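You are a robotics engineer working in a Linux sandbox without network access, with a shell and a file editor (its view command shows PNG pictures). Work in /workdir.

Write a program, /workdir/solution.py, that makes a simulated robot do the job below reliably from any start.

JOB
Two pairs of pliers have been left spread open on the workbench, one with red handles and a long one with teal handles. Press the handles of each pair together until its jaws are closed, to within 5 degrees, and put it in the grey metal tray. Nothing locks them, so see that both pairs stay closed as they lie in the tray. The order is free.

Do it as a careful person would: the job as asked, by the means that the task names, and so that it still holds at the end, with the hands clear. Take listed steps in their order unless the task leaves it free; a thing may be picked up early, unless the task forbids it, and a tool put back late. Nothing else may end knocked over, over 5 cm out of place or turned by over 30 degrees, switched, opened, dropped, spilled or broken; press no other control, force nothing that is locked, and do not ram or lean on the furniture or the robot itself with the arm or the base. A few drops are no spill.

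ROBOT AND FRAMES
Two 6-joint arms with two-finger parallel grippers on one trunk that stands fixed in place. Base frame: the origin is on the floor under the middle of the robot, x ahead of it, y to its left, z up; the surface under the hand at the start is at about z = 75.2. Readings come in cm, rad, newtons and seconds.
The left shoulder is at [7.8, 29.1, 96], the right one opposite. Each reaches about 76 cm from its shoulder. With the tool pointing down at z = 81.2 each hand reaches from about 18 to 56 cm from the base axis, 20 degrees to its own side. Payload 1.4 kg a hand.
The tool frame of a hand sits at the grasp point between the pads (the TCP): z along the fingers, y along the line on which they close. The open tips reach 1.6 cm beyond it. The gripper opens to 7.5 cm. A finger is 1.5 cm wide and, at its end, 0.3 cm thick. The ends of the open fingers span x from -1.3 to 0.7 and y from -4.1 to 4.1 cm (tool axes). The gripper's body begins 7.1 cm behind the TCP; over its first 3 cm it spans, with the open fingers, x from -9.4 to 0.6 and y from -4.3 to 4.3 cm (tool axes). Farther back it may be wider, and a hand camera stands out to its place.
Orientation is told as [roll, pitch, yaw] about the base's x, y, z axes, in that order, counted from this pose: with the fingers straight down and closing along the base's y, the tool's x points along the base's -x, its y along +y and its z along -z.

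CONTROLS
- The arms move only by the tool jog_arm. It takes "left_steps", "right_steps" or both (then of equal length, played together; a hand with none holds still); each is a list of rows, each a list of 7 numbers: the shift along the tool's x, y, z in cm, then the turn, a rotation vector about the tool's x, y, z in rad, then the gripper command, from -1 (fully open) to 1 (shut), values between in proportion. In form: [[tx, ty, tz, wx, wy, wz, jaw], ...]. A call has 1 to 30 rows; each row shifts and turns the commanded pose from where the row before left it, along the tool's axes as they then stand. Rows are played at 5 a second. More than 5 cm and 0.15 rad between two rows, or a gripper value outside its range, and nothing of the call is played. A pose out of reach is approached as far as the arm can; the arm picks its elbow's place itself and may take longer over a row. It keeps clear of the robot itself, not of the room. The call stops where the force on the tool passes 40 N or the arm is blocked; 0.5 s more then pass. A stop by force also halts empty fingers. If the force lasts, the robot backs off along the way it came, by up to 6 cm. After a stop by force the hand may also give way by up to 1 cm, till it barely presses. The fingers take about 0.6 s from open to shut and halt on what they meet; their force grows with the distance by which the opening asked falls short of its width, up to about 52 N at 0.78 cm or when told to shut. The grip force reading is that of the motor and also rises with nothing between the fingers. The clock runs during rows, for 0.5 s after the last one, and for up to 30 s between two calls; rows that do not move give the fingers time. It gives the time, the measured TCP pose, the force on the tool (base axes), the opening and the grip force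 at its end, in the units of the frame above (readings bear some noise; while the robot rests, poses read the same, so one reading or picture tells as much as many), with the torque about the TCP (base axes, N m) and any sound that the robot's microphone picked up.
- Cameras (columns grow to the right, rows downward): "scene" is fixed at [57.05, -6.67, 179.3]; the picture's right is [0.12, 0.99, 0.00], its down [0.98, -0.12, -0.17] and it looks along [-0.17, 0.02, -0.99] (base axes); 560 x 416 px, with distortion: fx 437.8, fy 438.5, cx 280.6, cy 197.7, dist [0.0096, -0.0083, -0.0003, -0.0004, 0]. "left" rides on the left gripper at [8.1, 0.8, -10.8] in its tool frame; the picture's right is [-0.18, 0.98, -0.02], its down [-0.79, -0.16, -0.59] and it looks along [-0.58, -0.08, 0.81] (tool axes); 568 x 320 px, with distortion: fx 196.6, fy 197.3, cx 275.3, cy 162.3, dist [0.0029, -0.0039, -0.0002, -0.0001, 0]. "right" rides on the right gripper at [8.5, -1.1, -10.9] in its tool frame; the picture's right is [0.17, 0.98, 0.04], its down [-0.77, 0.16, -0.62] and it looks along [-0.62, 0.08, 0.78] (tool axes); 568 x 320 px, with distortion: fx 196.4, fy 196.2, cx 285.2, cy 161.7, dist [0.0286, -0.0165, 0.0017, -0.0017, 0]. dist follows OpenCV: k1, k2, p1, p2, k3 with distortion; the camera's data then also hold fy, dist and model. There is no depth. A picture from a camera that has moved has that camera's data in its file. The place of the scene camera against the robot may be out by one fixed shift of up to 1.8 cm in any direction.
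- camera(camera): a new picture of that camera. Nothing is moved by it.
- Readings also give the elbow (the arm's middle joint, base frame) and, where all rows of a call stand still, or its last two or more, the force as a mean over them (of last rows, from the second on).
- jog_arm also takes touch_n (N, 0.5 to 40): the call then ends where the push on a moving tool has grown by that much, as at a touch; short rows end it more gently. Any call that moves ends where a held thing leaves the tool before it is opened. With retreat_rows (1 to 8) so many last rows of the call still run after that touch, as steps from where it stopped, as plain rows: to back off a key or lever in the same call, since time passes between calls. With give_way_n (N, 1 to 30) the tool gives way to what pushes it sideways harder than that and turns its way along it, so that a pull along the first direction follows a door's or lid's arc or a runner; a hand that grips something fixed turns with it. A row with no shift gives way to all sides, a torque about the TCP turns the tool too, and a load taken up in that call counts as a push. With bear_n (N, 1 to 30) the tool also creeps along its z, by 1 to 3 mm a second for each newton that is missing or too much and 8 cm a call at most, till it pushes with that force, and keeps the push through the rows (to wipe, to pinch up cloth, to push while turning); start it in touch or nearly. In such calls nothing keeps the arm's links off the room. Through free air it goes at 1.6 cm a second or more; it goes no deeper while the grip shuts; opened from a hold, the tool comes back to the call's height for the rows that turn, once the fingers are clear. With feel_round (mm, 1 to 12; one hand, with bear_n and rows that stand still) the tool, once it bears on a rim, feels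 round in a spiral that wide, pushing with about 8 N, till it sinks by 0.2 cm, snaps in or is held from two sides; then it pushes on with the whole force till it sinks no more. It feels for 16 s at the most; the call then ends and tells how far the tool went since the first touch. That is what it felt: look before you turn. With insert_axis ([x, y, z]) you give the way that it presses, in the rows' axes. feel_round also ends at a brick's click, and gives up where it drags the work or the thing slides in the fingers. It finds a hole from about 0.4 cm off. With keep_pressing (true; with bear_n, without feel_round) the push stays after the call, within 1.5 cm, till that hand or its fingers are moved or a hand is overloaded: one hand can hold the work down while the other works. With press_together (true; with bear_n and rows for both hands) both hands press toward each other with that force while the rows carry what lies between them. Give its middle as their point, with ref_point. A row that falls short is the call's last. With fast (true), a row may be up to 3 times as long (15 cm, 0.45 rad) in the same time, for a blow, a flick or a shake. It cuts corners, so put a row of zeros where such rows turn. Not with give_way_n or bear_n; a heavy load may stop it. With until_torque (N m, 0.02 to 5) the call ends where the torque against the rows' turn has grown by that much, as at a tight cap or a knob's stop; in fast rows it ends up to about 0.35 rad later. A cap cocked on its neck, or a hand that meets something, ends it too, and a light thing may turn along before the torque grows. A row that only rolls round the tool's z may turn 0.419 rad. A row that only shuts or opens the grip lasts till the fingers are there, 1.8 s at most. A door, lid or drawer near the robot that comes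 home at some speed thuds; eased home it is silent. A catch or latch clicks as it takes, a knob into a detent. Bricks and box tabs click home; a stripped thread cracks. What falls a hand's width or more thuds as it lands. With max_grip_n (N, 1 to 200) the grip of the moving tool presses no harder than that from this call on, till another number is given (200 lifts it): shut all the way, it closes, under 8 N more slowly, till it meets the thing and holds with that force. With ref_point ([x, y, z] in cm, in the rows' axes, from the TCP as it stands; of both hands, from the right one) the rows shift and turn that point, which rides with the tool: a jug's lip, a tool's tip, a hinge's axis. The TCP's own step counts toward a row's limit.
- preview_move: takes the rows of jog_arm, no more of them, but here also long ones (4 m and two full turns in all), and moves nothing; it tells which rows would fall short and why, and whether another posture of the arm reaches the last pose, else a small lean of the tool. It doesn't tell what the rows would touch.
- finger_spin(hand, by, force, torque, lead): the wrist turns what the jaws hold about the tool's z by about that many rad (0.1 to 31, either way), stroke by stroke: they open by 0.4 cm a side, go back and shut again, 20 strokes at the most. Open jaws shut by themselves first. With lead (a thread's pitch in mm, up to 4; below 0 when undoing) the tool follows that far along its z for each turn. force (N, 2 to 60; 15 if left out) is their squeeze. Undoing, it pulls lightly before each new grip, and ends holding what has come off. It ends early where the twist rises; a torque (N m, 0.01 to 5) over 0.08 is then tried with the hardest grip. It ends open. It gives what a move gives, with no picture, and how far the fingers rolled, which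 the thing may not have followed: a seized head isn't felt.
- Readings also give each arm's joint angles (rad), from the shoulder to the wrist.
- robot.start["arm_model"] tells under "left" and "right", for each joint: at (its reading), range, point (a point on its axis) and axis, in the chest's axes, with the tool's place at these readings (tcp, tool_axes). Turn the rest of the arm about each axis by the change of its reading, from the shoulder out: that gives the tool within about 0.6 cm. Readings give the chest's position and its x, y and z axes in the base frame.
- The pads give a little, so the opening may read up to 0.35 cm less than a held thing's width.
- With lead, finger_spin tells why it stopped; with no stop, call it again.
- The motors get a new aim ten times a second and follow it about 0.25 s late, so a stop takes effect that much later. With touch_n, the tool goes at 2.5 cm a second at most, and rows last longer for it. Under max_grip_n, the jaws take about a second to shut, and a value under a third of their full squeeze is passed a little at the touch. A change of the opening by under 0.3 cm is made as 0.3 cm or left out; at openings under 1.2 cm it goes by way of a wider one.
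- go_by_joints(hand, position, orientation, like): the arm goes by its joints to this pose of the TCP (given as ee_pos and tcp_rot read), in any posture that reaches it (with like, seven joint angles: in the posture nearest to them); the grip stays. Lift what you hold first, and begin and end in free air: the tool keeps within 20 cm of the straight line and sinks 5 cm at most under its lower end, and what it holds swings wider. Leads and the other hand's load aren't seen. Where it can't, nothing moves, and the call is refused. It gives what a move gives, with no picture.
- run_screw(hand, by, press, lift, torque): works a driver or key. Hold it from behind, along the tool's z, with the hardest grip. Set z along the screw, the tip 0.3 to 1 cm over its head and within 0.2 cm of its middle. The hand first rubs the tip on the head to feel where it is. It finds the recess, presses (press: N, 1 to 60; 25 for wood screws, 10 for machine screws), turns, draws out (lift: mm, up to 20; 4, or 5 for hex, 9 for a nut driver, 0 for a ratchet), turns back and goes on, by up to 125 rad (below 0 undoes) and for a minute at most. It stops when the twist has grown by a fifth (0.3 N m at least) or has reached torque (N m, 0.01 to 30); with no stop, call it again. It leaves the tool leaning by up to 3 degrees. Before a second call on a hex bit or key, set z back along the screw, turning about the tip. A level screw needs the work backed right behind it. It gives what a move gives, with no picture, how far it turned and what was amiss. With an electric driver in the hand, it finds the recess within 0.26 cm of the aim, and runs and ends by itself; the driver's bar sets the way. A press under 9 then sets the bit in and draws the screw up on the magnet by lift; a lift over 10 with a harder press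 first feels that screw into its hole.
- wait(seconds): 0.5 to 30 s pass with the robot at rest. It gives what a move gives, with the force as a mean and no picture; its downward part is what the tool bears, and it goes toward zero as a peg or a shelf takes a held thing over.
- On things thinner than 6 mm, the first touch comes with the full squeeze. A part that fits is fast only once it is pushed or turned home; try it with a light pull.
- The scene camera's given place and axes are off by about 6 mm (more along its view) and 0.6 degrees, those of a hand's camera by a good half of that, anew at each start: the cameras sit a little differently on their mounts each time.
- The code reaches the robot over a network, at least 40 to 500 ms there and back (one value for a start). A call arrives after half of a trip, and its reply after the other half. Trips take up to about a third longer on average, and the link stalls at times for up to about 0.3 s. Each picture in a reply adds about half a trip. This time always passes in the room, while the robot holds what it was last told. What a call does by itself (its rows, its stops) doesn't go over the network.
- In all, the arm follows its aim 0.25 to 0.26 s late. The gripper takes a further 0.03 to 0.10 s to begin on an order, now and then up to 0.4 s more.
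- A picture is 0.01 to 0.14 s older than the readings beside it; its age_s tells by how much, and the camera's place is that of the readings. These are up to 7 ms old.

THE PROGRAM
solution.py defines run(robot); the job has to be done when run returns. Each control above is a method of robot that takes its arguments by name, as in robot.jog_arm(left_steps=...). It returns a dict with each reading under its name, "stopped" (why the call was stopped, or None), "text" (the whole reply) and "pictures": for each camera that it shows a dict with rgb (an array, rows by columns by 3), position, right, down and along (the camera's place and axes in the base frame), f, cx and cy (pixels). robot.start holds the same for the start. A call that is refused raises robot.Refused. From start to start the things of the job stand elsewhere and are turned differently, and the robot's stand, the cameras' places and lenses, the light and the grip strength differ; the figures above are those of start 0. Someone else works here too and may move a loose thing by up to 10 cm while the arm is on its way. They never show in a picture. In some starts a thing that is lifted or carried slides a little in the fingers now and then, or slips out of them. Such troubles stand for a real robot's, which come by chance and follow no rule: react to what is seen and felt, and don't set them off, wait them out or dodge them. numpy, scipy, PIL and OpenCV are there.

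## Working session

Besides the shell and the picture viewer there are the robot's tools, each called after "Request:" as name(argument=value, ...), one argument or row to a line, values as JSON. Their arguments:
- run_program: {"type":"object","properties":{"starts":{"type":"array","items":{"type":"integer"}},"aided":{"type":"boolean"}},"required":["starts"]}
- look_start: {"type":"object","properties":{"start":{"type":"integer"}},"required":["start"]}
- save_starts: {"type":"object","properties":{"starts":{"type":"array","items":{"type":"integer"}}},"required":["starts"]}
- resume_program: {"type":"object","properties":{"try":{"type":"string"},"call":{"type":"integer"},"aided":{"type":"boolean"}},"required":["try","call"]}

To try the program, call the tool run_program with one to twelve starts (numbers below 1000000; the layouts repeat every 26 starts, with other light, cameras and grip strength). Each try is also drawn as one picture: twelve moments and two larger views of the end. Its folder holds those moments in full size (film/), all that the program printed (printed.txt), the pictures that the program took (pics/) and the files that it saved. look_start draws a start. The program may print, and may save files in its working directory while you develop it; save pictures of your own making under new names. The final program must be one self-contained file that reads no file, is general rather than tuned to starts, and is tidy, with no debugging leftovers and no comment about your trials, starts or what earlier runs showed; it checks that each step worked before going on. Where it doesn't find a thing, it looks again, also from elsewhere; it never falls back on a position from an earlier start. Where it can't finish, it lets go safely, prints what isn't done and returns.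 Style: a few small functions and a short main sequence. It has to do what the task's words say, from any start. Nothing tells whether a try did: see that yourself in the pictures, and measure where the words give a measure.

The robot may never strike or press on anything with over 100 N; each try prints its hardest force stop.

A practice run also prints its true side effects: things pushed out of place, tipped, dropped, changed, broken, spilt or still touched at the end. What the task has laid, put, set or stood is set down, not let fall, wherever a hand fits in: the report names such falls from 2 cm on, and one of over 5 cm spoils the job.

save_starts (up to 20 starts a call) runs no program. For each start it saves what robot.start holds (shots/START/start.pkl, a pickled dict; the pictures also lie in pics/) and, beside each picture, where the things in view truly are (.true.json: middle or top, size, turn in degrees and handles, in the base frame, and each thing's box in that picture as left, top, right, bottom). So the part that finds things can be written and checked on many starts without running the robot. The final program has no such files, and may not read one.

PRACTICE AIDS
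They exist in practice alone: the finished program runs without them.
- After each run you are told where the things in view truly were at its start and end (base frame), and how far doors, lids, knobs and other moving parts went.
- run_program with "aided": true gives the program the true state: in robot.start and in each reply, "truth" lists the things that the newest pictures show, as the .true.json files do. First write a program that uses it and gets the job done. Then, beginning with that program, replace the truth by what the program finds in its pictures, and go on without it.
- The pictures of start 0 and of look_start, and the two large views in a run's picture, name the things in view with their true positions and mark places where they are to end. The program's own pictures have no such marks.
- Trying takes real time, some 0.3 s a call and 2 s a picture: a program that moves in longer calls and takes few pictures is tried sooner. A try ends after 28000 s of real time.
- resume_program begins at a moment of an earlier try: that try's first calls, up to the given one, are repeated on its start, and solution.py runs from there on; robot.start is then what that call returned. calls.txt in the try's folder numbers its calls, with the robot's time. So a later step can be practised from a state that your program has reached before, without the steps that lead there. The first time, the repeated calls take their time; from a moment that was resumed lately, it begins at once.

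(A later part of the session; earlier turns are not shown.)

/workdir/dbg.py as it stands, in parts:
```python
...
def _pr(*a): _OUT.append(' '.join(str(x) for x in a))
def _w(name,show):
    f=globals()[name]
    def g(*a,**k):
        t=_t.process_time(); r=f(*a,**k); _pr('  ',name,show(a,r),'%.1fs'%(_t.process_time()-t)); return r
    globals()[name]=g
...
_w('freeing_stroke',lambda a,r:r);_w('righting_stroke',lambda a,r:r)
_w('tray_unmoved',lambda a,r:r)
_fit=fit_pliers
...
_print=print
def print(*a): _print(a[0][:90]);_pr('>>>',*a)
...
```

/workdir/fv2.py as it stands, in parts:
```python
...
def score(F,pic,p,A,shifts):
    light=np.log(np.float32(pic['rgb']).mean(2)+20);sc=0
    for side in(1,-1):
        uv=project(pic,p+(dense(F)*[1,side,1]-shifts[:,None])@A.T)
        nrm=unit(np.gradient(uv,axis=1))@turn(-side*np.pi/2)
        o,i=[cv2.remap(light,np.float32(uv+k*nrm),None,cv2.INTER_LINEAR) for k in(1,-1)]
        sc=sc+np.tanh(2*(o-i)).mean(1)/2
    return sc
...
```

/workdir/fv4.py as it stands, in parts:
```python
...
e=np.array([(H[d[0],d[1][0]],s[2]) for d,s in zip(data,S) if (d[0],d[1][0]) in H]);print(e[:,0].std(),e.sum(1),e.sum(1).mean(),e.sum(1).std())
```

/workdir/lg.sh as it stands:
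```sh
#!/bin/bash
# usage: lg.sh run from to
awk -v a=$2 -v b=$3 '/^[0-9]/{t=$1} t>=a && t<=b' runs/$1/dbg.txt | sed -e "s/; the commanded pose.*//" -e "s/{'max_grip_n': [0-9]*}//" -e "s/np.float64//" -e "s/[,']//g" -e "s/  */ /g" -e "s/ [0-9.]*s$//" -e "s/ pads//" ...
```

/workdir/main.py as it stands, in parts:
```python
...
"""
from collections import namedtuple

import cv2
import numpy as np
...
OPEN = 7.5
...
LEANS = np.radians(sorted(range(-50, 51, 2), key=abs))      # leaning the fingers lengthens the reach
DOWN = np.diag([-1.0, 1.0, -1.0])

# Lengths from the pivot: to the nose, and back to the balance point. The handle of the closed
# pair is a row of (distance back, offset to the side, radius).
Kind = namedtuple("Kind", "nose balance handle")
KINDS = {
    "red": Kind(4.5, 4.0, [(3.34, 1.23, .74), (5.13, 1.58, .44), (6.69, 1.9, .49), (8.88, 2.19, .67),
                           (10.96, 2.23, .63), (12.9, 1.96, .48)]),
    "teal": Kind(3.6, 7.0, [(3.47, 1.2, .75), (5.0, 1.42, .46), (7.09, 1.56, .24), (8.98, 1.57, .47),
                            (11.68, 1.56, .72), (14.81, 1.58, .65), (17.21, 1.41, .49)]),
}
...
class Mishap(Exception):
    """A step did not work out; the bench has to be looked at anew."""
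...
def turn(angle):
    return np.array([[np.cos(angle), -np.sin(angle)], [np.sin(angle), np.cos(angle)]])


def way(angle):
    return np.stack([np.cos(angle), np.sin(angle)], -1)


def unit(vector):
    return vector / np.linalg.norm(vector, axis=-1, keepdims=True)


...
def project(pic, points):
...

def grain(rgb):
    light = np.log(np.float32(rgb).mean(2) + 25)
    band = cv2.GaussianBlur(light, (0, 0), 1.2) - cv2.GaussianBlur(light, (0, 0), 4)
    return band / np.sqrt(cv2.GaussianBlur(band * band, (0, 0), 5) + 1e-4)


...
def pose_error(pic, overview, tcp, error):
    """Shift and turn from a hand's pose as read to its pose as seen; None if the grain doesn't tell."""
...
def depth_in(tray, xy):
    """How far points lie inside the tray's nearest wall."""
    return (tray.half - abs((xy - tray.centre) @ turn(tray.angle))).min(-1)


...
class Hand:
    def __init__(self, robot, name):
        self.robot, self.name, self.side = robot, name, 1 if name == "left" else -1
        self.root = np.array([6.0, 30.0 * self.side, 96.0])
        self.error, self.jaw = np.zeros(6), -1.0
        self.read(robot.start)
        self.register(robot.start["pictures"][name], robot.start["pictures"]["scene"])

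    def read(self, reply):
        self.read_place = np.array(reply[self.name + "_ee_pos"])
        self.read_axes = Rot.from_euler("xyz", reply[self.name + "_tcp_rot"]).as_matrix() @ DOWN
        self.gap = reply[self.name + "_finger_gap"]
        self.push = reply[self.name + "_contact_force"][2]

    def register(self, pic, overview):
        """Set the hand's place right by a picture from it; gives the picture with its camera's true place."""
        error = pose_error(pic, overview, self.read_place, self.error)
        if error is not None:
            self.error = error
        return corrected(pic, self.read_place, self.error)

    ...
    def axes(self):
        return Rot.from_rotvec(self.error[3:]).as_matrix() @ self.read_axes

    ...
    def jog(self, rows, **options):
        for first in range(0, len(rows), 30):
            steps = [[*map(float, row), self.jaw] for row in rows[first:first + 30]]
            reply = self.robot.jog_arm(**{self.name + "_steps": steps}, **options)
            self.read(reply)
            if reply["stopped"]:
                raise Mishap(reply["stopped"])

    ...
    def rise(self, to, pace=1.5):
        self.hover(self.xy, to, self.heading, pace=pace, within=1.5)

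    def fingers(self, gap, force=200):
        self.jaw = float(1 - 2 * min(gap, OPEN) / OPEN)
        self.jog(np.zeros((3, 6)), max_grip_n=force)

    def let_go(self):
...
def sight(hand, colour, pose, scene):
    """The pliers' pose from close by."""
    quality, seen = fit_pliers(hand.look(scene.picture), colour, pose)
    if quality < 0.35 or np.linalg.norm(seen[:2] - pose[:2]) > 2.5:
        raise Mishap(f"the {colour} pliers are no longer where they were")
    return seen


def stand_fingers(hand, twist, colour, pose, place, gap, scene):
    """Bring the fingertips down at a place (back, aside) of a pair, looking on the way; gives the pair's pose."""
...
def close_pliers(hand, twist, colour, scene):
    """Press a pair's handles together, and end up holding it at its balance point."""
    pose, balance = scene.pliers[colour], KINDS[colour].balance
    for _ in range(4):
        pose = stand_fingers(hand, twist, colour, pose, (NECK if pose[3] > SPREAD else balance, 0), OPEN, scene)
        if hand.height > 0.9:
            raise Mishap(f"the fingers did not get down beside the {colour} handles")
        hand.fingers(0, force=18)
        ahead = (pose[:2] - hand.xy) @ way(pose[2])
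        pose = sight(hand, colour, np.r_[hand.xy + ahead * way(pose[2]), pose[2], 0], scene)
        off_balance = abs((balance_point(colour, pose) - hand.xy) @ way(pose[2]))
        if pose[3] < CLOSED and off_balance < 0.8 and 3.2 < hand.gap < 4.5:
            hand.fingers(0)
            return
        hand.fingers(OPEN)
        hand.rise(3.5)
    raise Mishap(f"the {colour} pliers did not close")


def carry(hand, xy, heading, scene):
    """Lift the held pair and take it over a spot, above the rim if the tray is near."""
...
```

View /workdir/a.png

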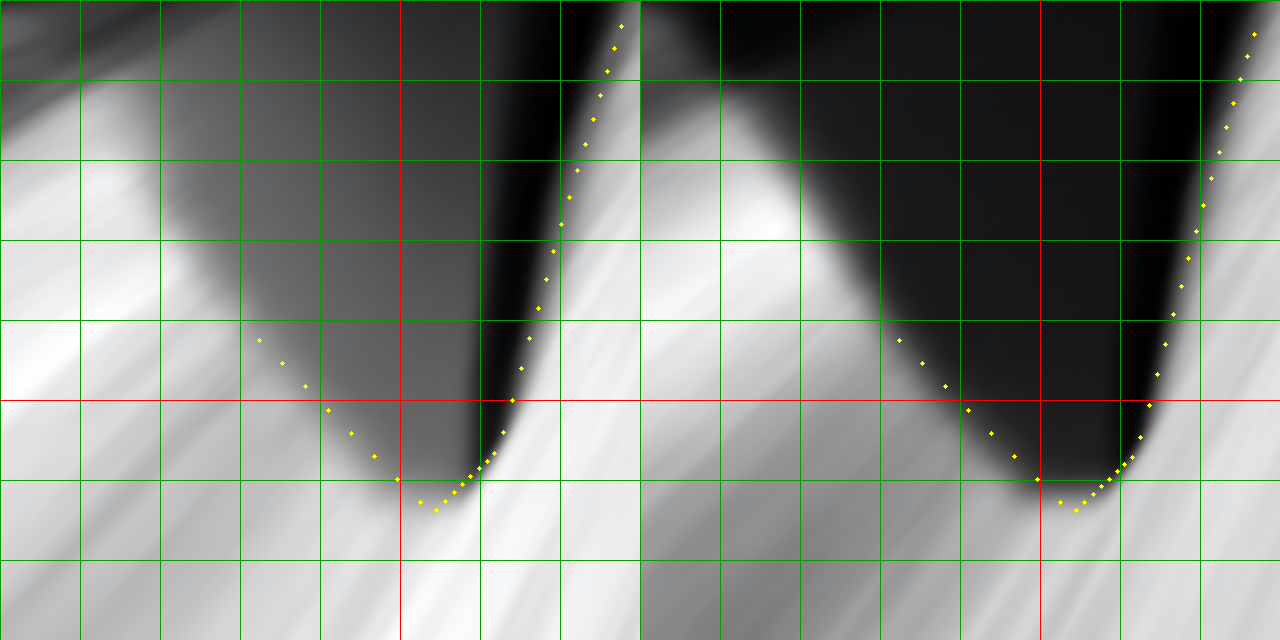

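```bash
cd /workdir && sed -i "s/np.float32(pic\['rgb'\]).mean(2)+20);sc=0/np.float32(pic['rgb'][...,0])+20);sc=0/" fv2.py && python3 fv4.py "[[0.6, 4.98, -2.0], [0.6, 4.42, 0], [0.6, 4.02, 1.4], [0.55, 3.75, 1.6],[-0.4,3.75,1.6], [-2.2, 3.75, -0.7]]"
```

```text
[-0.03  0.2   0.04] [-0.07  0.07 -0.  ] [0.29 0.22 0.34] 0.58981276 0.36810786
0.3310295387960953 [ 0.01 -0.15 -0.25  0.14  0.11  0.07  0.01  0.38  0.19  0.16 -0.13  0.21  0.2  -0.22 -0.28  0.39 -0.28 -0.08] 0.02694444444444443 0.20762639315800502
```

View /workdir/a.png

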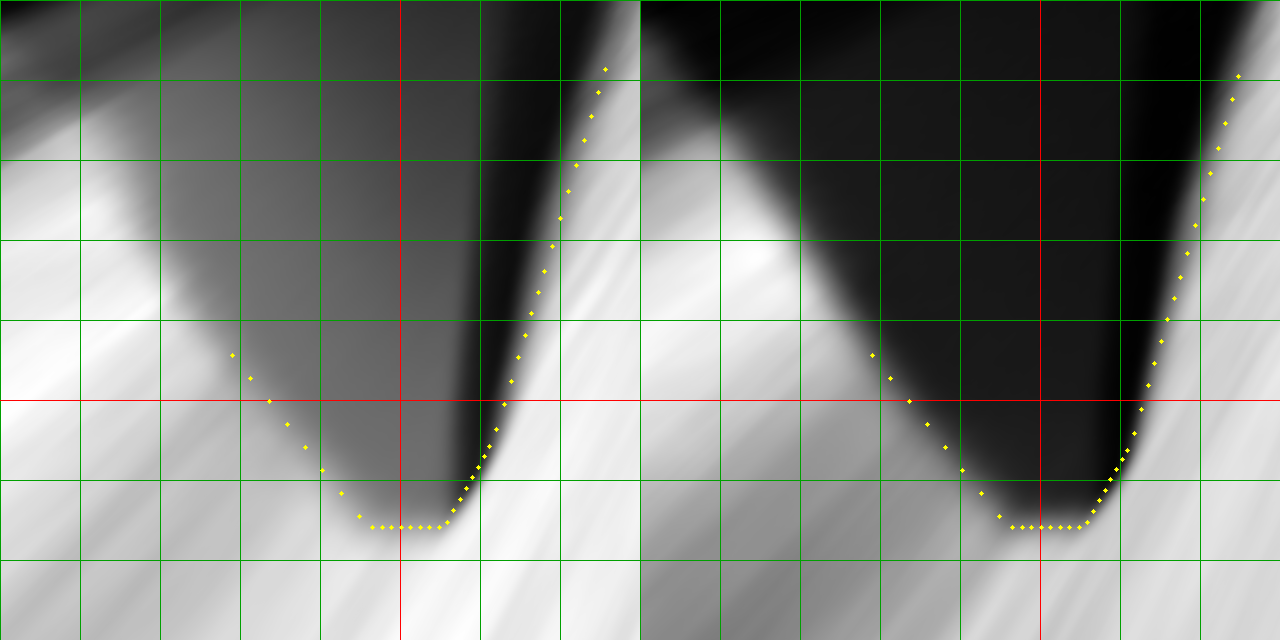

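```bash
cd /workdir && cat >> fv4.py <<'E'
import glob,re
SS={(d[0],d[1]):(s,v) for d,s,v in zip(data,S,V)}
out=[]
for f in sorted(glob.glob('runs/0*/dbg.txt')):
    st=int(f.split('start')[1].split('/')[0]);L=open(f).read().split('\n')
    for i,l in enumerate(L):
        m=re.match(r"[0-9.]+ (\w+) \d+ pads \[ *([-0-9.]+) +([-0-9.]+) *\] h ([-0-9.]+) eul \[ *([-0-9.]+).* gap ([0-9.]+) .*max_grip_n': 18",l)
        if m and 3<float(m[6])<4.6 and (st,m[1]) in SS and 'fit' in L[i+3]:
            q=np.array(L[i+3].split('[')[1].strip('] ').split(),float);xy=np.array([m[2],m[3]],float);hd=np.radians(float(m[5]))
            n=way(np.radians(q[2])+np.pi/2);off=((q[:2]-xy)@n)*np.sign(n@way(hd+np.pi/2))
            out.append((st,m[1]=='left',off,SS[st,m[1]][0][1]))
out=np.array(out);e=out[:,2]+out[:,3];print(out[:,2].mean(),out[:,2].std(),e.mean(),e.std(),abs(e).max(),len(e))
print(np.sort(V)[:10],abs(S).max(0))
E
python3 fv4.py "[[0.6, 4.98, -2.0], [0.6, 4.42, 0], [0.6, 4.02, 1.4], [0.55, 3.75, 1.6],[-0.4,3.75,1.6], [-2.2, 3.75, -0.7]]"
```

```text
[-0.03  0.2   0.04] [-0.07  0.07 -0.  ] [0.29 0.22 0.34] 0.58981276 0.36810786
0.3310295387960953 [ 0.01 -0.15 -0.25  0.14  0.11  0.07  0.01  0.38  0.19  0.16 -0.13  0.21  0.2  -0.22 -0.28  0.39 -0.28 -0.08] 0.02694444444444443 0.20762639315800502
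-0.0884736225970993 0.18954869070158664 0.006980922857446157 0.06668107995263223 0.191638975235303 66
[0.37 0.39 0.44 0.45 0.46 0.47 0.48 0.48 0.48 0.49] [0.85 0.65 1.18]
```

```bash
cd /workdir && python3 - <<'E'
s=open('main.py').read()
s=s.replace('''DOWN = np.diag([-1.0, 1.0, -1.0])
''','''DOWN = np.diag([-1.0, 1.0, -1.0])
FINGER = np.array([(.6, 4.98, -2), (.6, 4.42, 0), (.6, 4.02, 1.4),          # the outline of an open finger,
                   (.55, 3.75, 1.6), (-.4, 3.75, 1.6), (-2.2, 3.75, -.7)])  # in the tool's axes
''')
s=s.replace('''def grain(rgb):''','''def camera_shift(pic, tcp, axes):
    """How far a hand's camera sits from its given place, in the tool's axes, by the outline of the open fingers."""
    light = np.log(np.float32(pic["rgb"][..., 0]) + 20)
    outline = np.vstack([np.linspace(a, b, 17)[1::2] for a, b in zip(FINGER, FINGER[1:])])
    shifts = 0.1 * np.mgrid[-15:16, -12:13, -17:18].reshape(3, -1).T
    score = -0.03 * (shifts ** 2).sum(1)
    for side in (1, -1):
        uv = project(pic, tcp + (outline * [1, side, 1] - shifts[:, None]) @ axes.T)
        outward = unit(np.gradient(uv, axis=1)) @ turn(-side * np.pi / 2)
        outside, inside = [cv2.remap(light, np.float32(uv + k * outward), None, cv2.INTER_LINEAR) for k in (1, -1)]
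        score += np.tanh(2 * (outside - inside)).mean(1)
    return shifts[score.argmax()] * (score.max() > 0.5)


def grain(rgb):''')
s=s.replace('''        self.register(robot.start["pictures"][name], robot.start["pictures"]["scene"])
''','''        self.mount = camera_shift(robot.start["pictures"][name], self.read_place, self.read_axes)
        self.register(robot.start["pictures"][name], robot.start["pictures"]["scene"])
''')
s=s.replace('''        error = pose_error(pic, overview, self.read_place, self.error)
''','''        pic = dict(pic, position=pic["position"] + self.read_axes @ self.mount)
        error = pose_error(pic, overview, self.read_place, self.error)
''')
s=s.replace("if hand.height > 0.9:","if hand.height > 1:")
open('main.py','w').write(s)
d=open('dbg.py').read()
d=d.replace("_w('tray_unmoved'","_w('camera_shift',lambda a,r:r);_w('tray_unmoved'")
open('dbg.py','w').write(d)
E
python3 - <<'E'
import sys; sys.path.insert(0,'/workdir')
from fv2 import *
import time;t=time.time()
S=np.array([camera_shift(*d[2:]) for d in data]);print(S.mean(0),S.std(0),(abs(S).sum(1)==0).sum(),(time.time()-t)/len(S),S[44])
E
./lg.sh 010_start0 55 240 | grep -v "pose_error\|find_tray" | cut -c1-130
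```

```text
[-0.05326087  0.13478261  0.02282609] [0.28796553 0.21791242 0.33495725] 0 0.17424746440804523 [ 0.6  0.2 -1.1]
64.5 R 16 [34.25 8.36] h 7.81 [-49.6 0.1 -0.5] gap 7.51 0.1 F [-7.4 -8.9 -0.9] 
 PIC R (comb [30.7 13.7 75.8] 0.0 ) (comb [33.1 9.7 75.9] 130.0 0) (long [33.0 -5.6 75.8] 32.0 ) (long [32.9 -12.7 75.9] 92.0 0)
 fit red 0.94 [ 31.77 11.86 129.82 -0.59]
66.6 R 4 [34.51 9.12] h 3.03 [-50.3 0.4 0.3] gap 7.51 0.1 F [1.1 -0.1 1.5] 
 PIC R (comb [30.7 13.7 75.8] 0.0 ) (comb [33.1 9.7 75.9] 130.0 0) (long [33.0 -5.6 75.8] 32.0 ) (long [32.9 -12.7 75.9] 92.0 0)
 fit red 0.91 [ 31.81 11.84 129.73 -0.56]
68.3 R 2 [34.2 8.72] h 2.05 [-50.4 -0.2 0.1] gap 7.51 0.0 F [0.4 0.5 1.7] 
70.0 R 5 [34.29 8.79] h -0.16 [-50.4 -0.5 0.1] gap 7.48 0.0 F [-5.3 -6.1 1.7] 
71.1 R 2 [34.3 8.8] h -0.18 [-50.2 -0.4 -0. ] gap 7.48 0.0 F [-0.2 -0.4 5.2] 
75.0 R 3 [34.25 8.82] h -0.18 [-50.1 -0.2 0.2] gap 3.94 14.9 F [-4.0 -4.2 4.0] 
 PIC R (comb [30.7 13.8 75.8] -0.0 ) (comb [33.2 9.7 75.9] 130.0 0) (long [33.0 -5.6 75.8] 32.0 ) (long [32.9 -12.7 75.9] 92.0 0)
 fit red 0.75 [ 31.75 11.91 131.37 -2.39]
77.0 R 3 [34.15 8.81] h -0.18 [-49.9 -0.2 0.3] gap 3.89 50.2 F [-1.6 -2.9 4.3] 
78.9 R 6 [33.89 7.97] h 4.82 [-50.1 -2.4 -1.2] gap 3.89 50.5 F [2.8 3.5 -5.0] 
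80.2 R 3 [34.12 8.62] h 8.43 [-50. -0.5 -0.5] gap 3.89 50.6 F [4.4 5.2 -4.8] 
84.1 R 16 [ 65.24 -11.28] h 8.89 [-91.7 25.8 1.6] gap 3.89 50.7 F [-15.6 -4.8 -4.5] 
85.0 R 1 [ 66.23 -11.65] h 8.32 [-91.8 27.5 0.5] gap 3.89 50.2 F [-17.0 -4.5 -4.0] 
 PIC R (comb [65.0 -6.0 85.7] -0.0 ) (comb [64.2 -10.7 85.4] 89.0 27) (long [33.0 -5.6 75.8] 32.0 ) (long [32.9 -12.7 75.9] 92.0 0
86.7 R 2 [ 66.9 -11.79] h 7.32 [-91.6 28.1 0.2] gap 3.89 51.0 F [-5.1 -1.0 -2.5] 
 PIC scene (comb [65.9 -6.3 84.5] -0.0 ) (comb [65.1 -11.0 84.2] 88.0 29) (long [33.0 -5.6 75.8] 32.0 ) (long [32.9 -12.7 75.9] 92
 tray_unmoved True
88.7 R 5 [ 66.98 -11.88] h 2.68 [-91.4 26.8 -0.5] gap 3.89 50.5 F [7.6 2.7 -2.0] 
90.6 R 6 [ 66.93 -11.8 ] h -0.02 [-91.3 24.4 -0.4] gap 3.89 50.2 F [-18.7 -5.3 0.6] 
91.7 R 2 [ 67.19 -11.63] h -0.11 [-91.5 25.6 0.2] gap 3.89 50.7 F [1.2 0.9 0.2] 
92.8 R 2 [ 67.18 -11.62] h -0.12 [-91.6 25.6 0.3] gap 3.89 50.3 F [-2.6 -0.7 0.1] 
93.8 R 2 [ 67.01 -11.69] h -0.17 [-91.9 25.4 0.9] gap 3.89 50.8 F [-1.4 -0.1 1.8] 
95.1 R 2 [ 66.88 -11.71] h -0.13 [-92.1 24.8 0.9] gap 3.89 50.5 F [9.8 3.5 1.7] 
96.3 R 2 [ 66.78 -11.65] h -0.20 [-91.8 24.8 0.6] gap 3.89 50.2 F [-6.9 -1.5 2.6] 
97.4 R 2 [ 66.79 -11.77] h -0.23 [-91.9 24.8 0.6] gap 3.89 50.9 F [-10.8 -3.5 1.8] 
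98.6 R 3 [ 66.74 -11.76] h -0.21 [-92. 24.6 0.5] gap 4.29 0.1 F [-3.3 -0.8 3.4] 
100.1 R 3 [ 67.18 -11.75] h -0.22 [-92.1 25.8 0.5] gap 5.37 0.0 F [0.1 -0.6 3.7] 
102.2 R 7 [ 65.42 -12.28] h 1.48 [-91.1 22.5 -1.3] gap 5.37 0.0 F [11.7 3.2 -2.2] 
104.1 R 6 [ 66.93 -11.88] h 4.57 [-91.5 26.8 -0.7] gap 5.37 0.0 F [4.1 0.4 -1.8] 
105.6 R 4 [ 67. -11.83] h 13.33 [-92. 32.9 0.2] gap 5.37 0.0 F [12.6 3.2 0.5] 
109.5 R 16 [ 18.71 -50.28] h 23.02 [-0.1 0.4 -1.2] gap 7.48 0.2 F [2.4 -2.0 2.2] 
 PIC scene (comb [66.7 -6.3 76.1] 0.0 ) (comb [65.7 -11.0 76.2] 87.0 0) (long [33.0 -5.6 75.8] 32.0 ) (long [32.9 -12.7 75.9] 92.0
 find_pliers (red ([67.43 -7.82 87.6 -0.4 ]) 0.91)
 find_pliers (teal ([ 33.94 -7.12 107.6 31.72]) 0.92)
 Ring_stroke None
 freeing_stroke Stroke(back=5.3 aside=0 shift=([-2.87 9.06]))
117.7 R 14 [ 34.66 -12.19] h 8.01 [107.4 0.8 -0.1] gap 7.48 0.0 F [-4.3 -4.0 -0.2] 
 PIC R (comb [66.7 -6.3 76.1] 0.0 ) (comb [65.7 -11.0 76.2] 87.0 0) (long [33.0 -5.6 75.8] 32.0 ) (long [32.9 -12.7 75.9] 92.0 0) 
 fit teal 0.86 [ 33.96 -7.11 107.67 32.09]
120.0 R 4 [ 35.9 -11.64] h 3.17 [107.9 -0.7 -0. ] gap 7.48 0.0 F [-1.2 -0.3 1.4] 
 PIC R (comb [66.7 -6.3 76.1] 0.0 ) (comb [65.7 -11.0 76.2] 87.0 0) (long [33.0 -5.6 75.8] 32.0 ) (long [32.9 -12.7 75.9] 92.0 0) 
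 fit teal 0.83 [ 33.98 -7.13 107.73 32.2 ]
126.4 R 3 [ 35.74 -11.59] h 2.88 [108.5 -0.6 0. ] gap 0.0 0.0 F [-0.8 0.1 0.0] 
127.3 R 1 [ 35.87 -11.83] h 2.62 [108.1 -0.7 -0. ] gap 0.0 0.1 F [-0.5 0.4 1.7] 
128.1 R 1 [ 35.69 -12.39] h 2.13 [107.5 0.1 -0. ] gap 0.0 0.1 F [-1.2 -0.1 1.1] 
129.8 R 5 [ 35.64 -12.24] h -0.16 [107.6 0.1 -0. ] gap 0.0 0.0 F [0.5 0.0 4.4] 
130.9 R 2 [ 35.66 -12.25] h -0.16 [107.6 0.1 0.1] gap 0.0 0.1 F [0.9 -0.4 6.3] 
134.8 R 16 [32.83 -4.73] h -0.04 [107.4 0.4 2.6] gap 0.0 0.0 F [-1.4 -4.7 3.9] 
136.1 R 3 [32.44 -2.98] h 0.08 [107.5 0.7 -0.4] gap 0.0 0.1 F [-0.8 -3.0 1.0] 
137.2 R 2 [32.45 -2.93] h 0.39 [107.7 0.2 -1. ] gap 0.0 0.0 F [3.5 5.3 -2.8] 
138.9 R 5 [32.34 -3.16] h 4.79 [107.7 0.2 -0.4] gap 0.0 0.1 F [0.4 0.4 -3.0] 
140.4 R 4 [32.19 -3.25] h 12.77 [107.8 -0. -0.2] gap 0.0 0.0 F [1.0 -1.3 -1.7] 
144.2 R 15 [ 18.31 -49.66] h 22.92 [-0. 0.7 -1. ] gap 7.51 0.0 F [-0.2 1.8 -0.9] 
 PIC scene (comb [66.7 -6.3 76.1] 0.0 ) (comb [65.7 -11.0 76.2] 87.0 0) (long [30.6 0.6 75.8] 29.2 ) (long [31.0 -6.5 75.9] 96.0 0
 find_pliers (red ([67.43 -7.82 87.6 -0.41]) 0.91)
 find_pliers (teal ([ 31.54 -0.94 110.53 29.07]) 0.95)
 Ring_stroke None
 plan (teal R 3 20.5 ([ 59.86 -13.7 ]) 89)
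154.2 R 15 [32.75 -4.42] h 8.67 [109.8 -0.2 -0.2] gap 7.51 0.1 F [-0.9 -2.8 0.5] 
 PIC R (comb [66.7 -6.3 76.1] 0.0 ) (comb [65.7 -11.0 76.2] 87.0 0) (long [30.6 0.6 75.8] 29.2 ) (long [31.0 -6.5 75.9] 96.0 0) (l
 fit teal 0.74 [ 31.56 -0.98 110.45 29.27]
156.3 R 4 [32.94 -3.73] h 2.92 [110.8 -0. -0.2] gap 7.51 0.1 F [0.1 -0.9 1.8] 
 PIC R (comb [66.7 -6.3 76.1] 0.0 ) (comb [65.7 -11.0 76.2] 87.0 0) (long [30.6 0.6 75.8] 29.2 ) (long [31.0 -6.5 75.9] 96.0 0) (l
 fit teal 0.71 [ 31.56 -0.97 110.45 29.32]
157.9 R 1 [32.73 -3.95] h 2.18 [110.7 0.1 0.1] gap 7.51 0.1 F [0.5 0.4 2.5] 
159.6 R 5 [32.57 -4. ] h -0.14 [110.8 0.1 0.1] gap 7.48 0.0 F [-0.9 -2.5 3.7] 
160.7 R 2 [32.63 -4.04] h -0.16 [110.4 -0.2 0.1] gap 7.48 0.2 F [-0.8 -0.9 5.7] 
>>> Looking again: stopped in row 1 (R hand): the held thing L the tool
>>> Looking again: stopped in row 1 (R hand): the held thing L the tool
165.4 R 2 [32.7 -3.97] h -0.19 [110.4 -0.3 -0. ] gap 3.89 15.6 F [-2.2 -1.7 2.3] 
166.5 R 2 [32.72 -3.98] h -0.19 [110.3 0.1 0.2] gap 3.89 15.1 F [-3.2 -3.7 5.0] 
168.1 R 3 [32.59 -4.02] h -0.14 [110.3 0.3 0.3] gap 4.27 0.1 F [-3.2 -1.2 5.9] 
169.5 R 3 [32.15 -4.23] h -0.13 [110.2 1.3 0.5] gap 5.35 0.1 F [-3.7 -2.4 5.8] 
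171.6 R 7 [32.21 -4.25] h 2.91 [110.4 0.3 -0. ] gap 5.37 0.0 F [0.3 0.5 -3.4] 
172.9 R 3 [32.31 -4.28] h 5.01 [110.3 -0.1 -0.2] gap 5.37 0.1 F [0.7 0.1 -2.5] 
174.4 R 4 [32.21 -4.27] h 12.88 [110.3 -0.2 -0.1] gap 5.37 0.0 F [-0.6 0.1 -3.4] 
178.1 R 15 [ 18.41 -50.11] h 23.36 [-0.3 0.2 -1.3] gap 7.45 0.0 F [-1.9 3.2 -2.2] 
 PIC scene (comb [66.7 -6.3 76.1] 0.0 ) (comb [65.7 -11.0 76.2] 87.0 0) (long [30.5 1.1 75.8] 0.0 ) (long [32.2 -5.8 75.9] 107.0 0
 find_pliers (red ([67.43 -7.83 87.59 -0.42]) 0.92)
 find_pliers (teal ([ 31.45 -0.38 106.42 -0.23]) 0.92)
 Ring_stroke None
 freeing_stroke None
 plan (teal R 3 20.0 ([ 59.86 -13.7 ]) 89)
188.5 R 14 [33.13 -6.98] h 8.19 [106.1 0.2 -0.5] gap 7.45 0.0 F [-5.3 -5.7 -0.8] 
 PIC R (comb [66.7 -6.3 76.1] 0.0 ) (comb [65.7 -11.0 76.2] 87.0 0) (long [30.5 1.1 75.8] 0.0 ) (long [32.2 -5.8 75.9] 107.0 0) (l
 fit teal 0.86 [ 31.43 -0.4 106.43 0. ]
190.7 R 4 [33.43 -6.54] h 3.12 [106.4 -0.3 -0.5] gap 7.45 0.1 F [2.1 2.8 0.0] 
 PIC R (comb [66.7 -6.3 76.1] 0.0 ) (comb [65.7 -11.0 76.2] 87.0 0) (long [30.5 1.1 75.8] 0.0 ) (long [32.2 -5.8 75.9] 107.0 0) (l
 fit teal 0.85 [ 31.43 -0.39 106.41 0.08]
192.5 R 2 [33.31 -7.11] h 2.30 [106.9 -0.2 -0.1] gap 7.45 0.1 F [-2.2 -0.4 2.2] 
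194.2 R 5 [33.5 -7.26] h -0.16 [106.6 -0.1 0.2] gap 7.45 0.1 F [-1.6 -0.4 5.2] 
195.3 R 2 [33.47 -7.21] h -0.18 [106.3 -0.1 0.2] gap 7.45 0.0 F [-4.1 -2.9 7.6] 
199.6 R 3 [33.62 -7.12] h -0.18 [106.4 -0.3 0.2] gap 3.59 14.4 F [-0.5 1.0 7.1] 
 PIC R (comb [66.7 -6.3 76.1] 0.0 ) (comb [65.7 -11.0 76.2] 87.0 0) (long [30.5 1.1 75.8] -0.0 ) (long [32.2 -5.8 75.9] 107.0 0) (
 fit teal 0.89 [ 31.43 -0.45 106.52 0.11]
201.6 R 3 [33.59 -7.05] h -0.12 [106.6 -0.3 0.2] gap 3.54 49.7 F [-0.3 0.2 7.6] 
203.5 R 6 [32.9 -7.6] h 5.69 [106.5 2.6 1. ] gap 3.54 49.6 F [-0.7 0.4 -6.2] 
204.6 R 2 [33.5 -6.87] h 8.49 [106.7 0.2 -0.6] gap 3.54 49.4 F [1.8 1.2 -5.8] 
207.5 R 11 [ 59.08 -13.33] h 9.20 [ 89.1 -18.5 -1. ] gap 3.54 49.3 F [-13.9 -6.9 -4.3] 
208.4 R 1 [ 59.83 -13.83] h 8.60 [ 88.8 -19.7 -0.2] gap 3.54 49.4 F [-9.2 -3.9 -3.9] 
 PIC R (comb [66.7 -6.3 76.1] 0.0 ) (comb [65.7 -11.0 76.2] 87.0 0) (long [58.6 -5.5 84.9] -0.0 ) (long [58.2 -12.6 84.8] 89.0 19)
210.1 R 2 [ 60.07 -13.81] h 6.92 [ 89. -18. 0.5] gap 3.54 48.7 F [-4.7 -2.2 -4.3] 
 PIC scene (comb [66.7 -6.3 76.1] 0.0 ) (comb [65.7 -11.0 76.2] 87.0 0) (long [59.0 -5.4 83.2] -0.0 ) (long [58.6 -12.5 83.2] 89.0
 tray_unmoved True
212.2 R 4 [ 60.16 -13.84] h 2.72 [ 89.2 -16.8 0.4] gap 3.54 48.9 F [7.9 3.9 -3.8] 
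214.1 R 6 [ 60.25 -13.69] h 0.35 [ 88.9 -16.6 -0.2] gap 3.54 49.2 F [0.7 -1.3 -0.4] 
215.2 R 2 [ 60.24 -13.67] h 0.32 [ 88.8 -17. -0.1] gap 3.54 49.2 F [9.0 4.0 1.9] 
216.3 R 2 [ 60.22 -13.69] h 0.26 [ 89. -17. -0.1] gap 3.54 48.8 F [-3.3 -0.9 2.5] 
217.4 R 2 [ 60.21 -13.7 ] h 0.23 [ 89. -16.9 -0.1] gap 3.54 49.7 F [-5.0 -1.9 3.5] 
218.6 R 2 [ 60.2 -13.64] h 0.23 [ 89. -16.5 0.1] gap 3.54 48.8 F [7.0 4.3 7.0] 
219.9 R 3 [ 60.35 -13.58] h -0.01 [ 89. -17. 0.] gap 3.94 0.1 F [0.9 0.3 4.6] 
221.2 R 3 [ 60.85 -13.55] h -0.01 [ 88.8 -18.2 -0.2] gap 5.02 0.1 F [4.1 3.3 4.9] 
223.4 R 7 [ 59.68 -14. ] h 1.73 [ 89.3 -15.8 0.8] gap 5.02 0.0 F [-5.7 -2.5 -1.3] 
225.1 R 5 [ 60.88 -13.54] h 5.24 [ 88.3 -20.3 -0.5] gap 5.02 0.1 F [8.5 3.0 -1.1] 
226.6 R 4 [ 60.77 -13.39] h 12.81 [ 88.7 -25.7 0.2] gap 5.02 0.0 F [-3.4 -1.3 -3.6] 
230.2 R 15 [ 18.19 -49.87] h 23.12 [-0. -0.2 -1.2] gap 7.51 0.1 F [-1.6 4.1 -3.3] 
 PIC scene (comb [66.7 -6.3 76.1] 0.0 ) (comb [65.7 -11.0 76.2] 87.0 0) (long [59.5 -5.3 76.1] -0.0 ) (long [59.0 -12.5 76.2] 89.0
 find_pliers (red ([67.44 -7.83 87.57 -0.42]) 0.92)
 find_pliers (teal ([60.37 -6.67 88.85 0.07]) 0.86)
>>> Both pairs of pliers lie closed in the tray.
```

```bash
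cd /workdir && python3 - <<'E'
s=open('main.py').read()
old='''        self.jaw = float(1 - 2 * min(gap, OPEN) / OPEN)
        self.jog(np.zeros((3, 6)), max_grip_n=force)
'''
new='''        """Set the opening. A handle that yields can stop the call as if it had been lost; it is then made again."""
        self.jaw = float(1 - 2 * min(gap, OPEN) / OPEN)
        for _ in range(4):
            with suppress(Mishap):
                return self.jog(np.zeros((3, 6)), max_grip_n=force)
        raise Mishap(f"the {self.name} fingers keep being stopped")
'''
assert old in s
s=s.replace(old,new).replace("from collections import namedtuple\n","from collections import namedtuple\nfrom contextlib import suppress\n")
open('main.py','w').write(s)
E
for r in runs/*; do if grep -q "left the tool" $r/dbg.txt 2>/dev/null; then echo == $r; ./lg.sh $(basename $r) 0 9999 | grep -v "pose_error\|PIC\| fit" | grep -B2 -A1 "L the tool" | cut -c1-110; fi; done; cat runs/010_start0/calls.txt | sed -n 84,92p | cut -c1-250
```

```text
== runs/007_start0
41.5 R 6 [ 34.92 -13.66] h 6.75 [104.9 1.3 -0.1] gap 3.54 49.7 F [0.2 1.4 -6.1] 
42.6 R 2 [ 35.47 -13.19] h 8.38 [105. -0.4 -0.9] gap 3.54 49.7 F [-1.2 -0.4 -5.6] 
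51.8 R 40 [ 65.9 -12.53] h 10.05 [-75.3 29.8 -0.8] gap 0.0 40.0 F [-1.3 0.1 0.0] stopped in row 7 (R hand): th
>>> Looking again: the R hand was stopped in row 7 (R hand): the held thing L the tool
52.7 R 1 [ 64.55 -12.83] h 12.03 [-75.3 29.8 -0.8] gap 0.0 40.8 F [11.3 2.6 0.1] 
== runs/008_start10
152.4 R 3 [31.59 4.52] h -0.19 [100. -0.2 0.1] gap 3.93 53.0 F [1.8 3.4 6.3] 
 share_of_tray (R red 3 91.8 ([ 72.23 -17.16]) 106)
155.6 R 6 [31.2 3.99] h 6.45 [100.1 1.3 1.4] gap 0.0 42.7 F [0.1 -0.8 -0.3] stopped in row 6 (R hand): the hel
>>> Looking again: the R hand was stopped in row 6 (R hand): the held thing L the tool
157.0 R 3 [31.18 3.93] h 11.99 [100.1 2.3 2.4] gap 0.0 42.4 F [3.4 3.7 -2.1] 
== runs/008_start18
== runs/008_start8
141.0 R 41 [38.33 5.08] h 8.90 [80.1 2.7 -1.7] gap 3.91 50.0 F [2.1 1.7 -3.6] [R hand out of reach approached 
143.2 R 33 [39.86 4.54] h 9.37 [59.4 3.6 -3.7] gap 3.91 50.1 F [-1.7 -1.8 -2.6] [R hand out of reach approache
148.8 R 29 [ 56.04 -12.58] h 8.19 [-61.1 9.9 0.3] gap 0.0 36.8 F [4.9 1.3 -0.4] stopped in row 25 (R hand): th
>>> Looking again: the R hand was stopped in row 25 (R hand): the held thing L the tool
149.8 R 2 [ 54.99 -12.83] h 11.57 [-61.1 8.4 0.6] gap 0.0 36.9 F [9.0 2.5 -0.3] 
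== runs/009_start14
152.8 R 3 [ 39.22 -19.41] h -0.20 [-80. -0.2 0.5] gap 3.54 54.9 F [-2.9 -0.3 6.0] 
154.8 R 6 [ 38.35 -19.84] h 6.34 [-80.2 -2.7 -0.7] gap 3.54 53.7 F [0.2 -0.3 -7.4] 
>>> Looking again: stopped in row 2 (R hand): the held thing L the tool
158.0 R 2 [ 39.29 -19.44] h 12.47 [-80.3 0.6 0.1] gap 0.0 37.8 F [-1.5 -0.9 -2.4] 
== runs/009_start8
75.1 R 6 [34.17 7.68] h 4.69 [-48.8 -3.4 -0.8] gap 3.9 50.6 F [-0.4 -0.7 -4.7] 
76.3 R 3 [34.75 8.53] h 8.35 [-48.8 0.1 -0.4] gap 3.9 51.2 F [1.0 1.3 -5.6] 
>>> Looking again: stopped in row 11 (R hand): the held thing L the tool
83.2 R 15 [ 18.49 -50.04] h 22.59 [-0.4 0.6 0. ] gap 7.5 0.1 F [-0.6 1.5 -2.2] 
== runs/010_start0
159.6 R 5 [32.57 -4. ] h -0.14 [110.8 0.1 0.1] gap 7.48 0.0 F [-0.9 -2.5 3.7] 
160.7 R 2 [32.63 -4.04] h -0.16 [110.4 -0.2 0.1] gap 7.48 0.2 F [-0.8 -0.9 5.7] 
>>> Looking again: stopped in row 1 (R hand): the held thing L the tool
>>> Looking again: stopped in row 1 (R hand): the held thing L the tool
165.4 R 2 [32.7 -3.97] h -0.19 [110.4 -0.3 -0. ] gap 3.89 15.6 F [-2.2 -1.7 2.3] 
== runs/010_start9
128.6 R 5 [29.25 -6.99] h 0.23 [-52.5 -0.1 -0.1] gap 7.45 0.0 F [-1.5 -2.8 6.5] 
129.7 R 2 [29.22 -6.97] h 0.17 [-52.4 -0.1 0.2] gap 7.45 0.1 F [-4.2 -4.8 11.6] 
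>>> Looking again: stopped in row 1 (R hand): the held thing L the tool
134.9 R 2 [29.26 -6.83] h 0.21 [-52.2 -0.1 0.9] gap 3.85 15.3 F [0.6 -1.0 7.0] 
84 159.6 s jog_arm
85 160.7 s jog_arm
86 163.6 s jog_arm
87 164.3 s jog_arm
88 165.4 s jog_arm
89 166.5 s jog_arm
90 168.1 s jog_arm
91 169.5 s jog_arm
92 171.6 s jog_arm
```

```bash
cd /workdir && cat > har.py <<'E'


# ---- practice harness: stage a mishap once
import os as _os
_SC=SCENARIOS
_deliver=deliver;_plan=plan;_S={}
def plan(hands,colour,scene):
    _S['c']=colour;return _plan(hands,colour,scene)
def deliver(hand,twist,spot,scene):
    key=round(hand.robot.start['left_ee_pos'][0],1),round(hand.robot.start['right_ee_pos'][1],1)
    n=_S.setdefault('n',int(_os.getcwd().split('start')[-1]) if 'start' in _os.getcwd() else None)
    if n is None: _pr('CWD',_os.getcwd(),key); n=int(abs(hand.robot.start['pictures']['scene']['f'])*1000)
    c,what=_SC[n%len(_SC)]
    if _S.get('done') or c!=_S['c'] or depth_in(scene.tray,spot.xy)<0: return _deliver(hand,twist,spot,scene)
    _S['done']=1;_print('STAGED',c,what);_pr('>>> STAGED',c,what)
    hd=spot.yaw+twist
    if isinstance(what,str):
        _deliver(hand,twist,spot,scene)
        pose=sight(hand,c,np.r_[spot.xy+KINDS[c].balance*way(spot.yaw),spot.yaw,0],scene)
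        stand_fingers(hand,twist,c,pose,(8,0),0,scene)
        hand.fingers(float(what));hand.fingers(0);hand.rise(6)
    else:
        path=np.linspace(hand.xy,spot.xy,200);d=depth_in(scene.tray,path)
        xy=path[np.argmax(d>what)] if (d>what).any() else spot.xy
        carry(hand,xy,hd,scene);hand.rise(8.5);hand.fingers(OPEN);hand.fingers(0)
    raise Mishap('staged')
E
mk(){ cat main.py dbg.py > solution.py; sed "s/SCENARIOS/$1/" har.py >> solution.py; }; declare -f mk > mk.sh
mk "[('red',-1.5),('teal',0),('red',1),('teal',99),('red','4.5'),('teal','4')]"; python3 -c "import solution"
```

```text
(no output)
```

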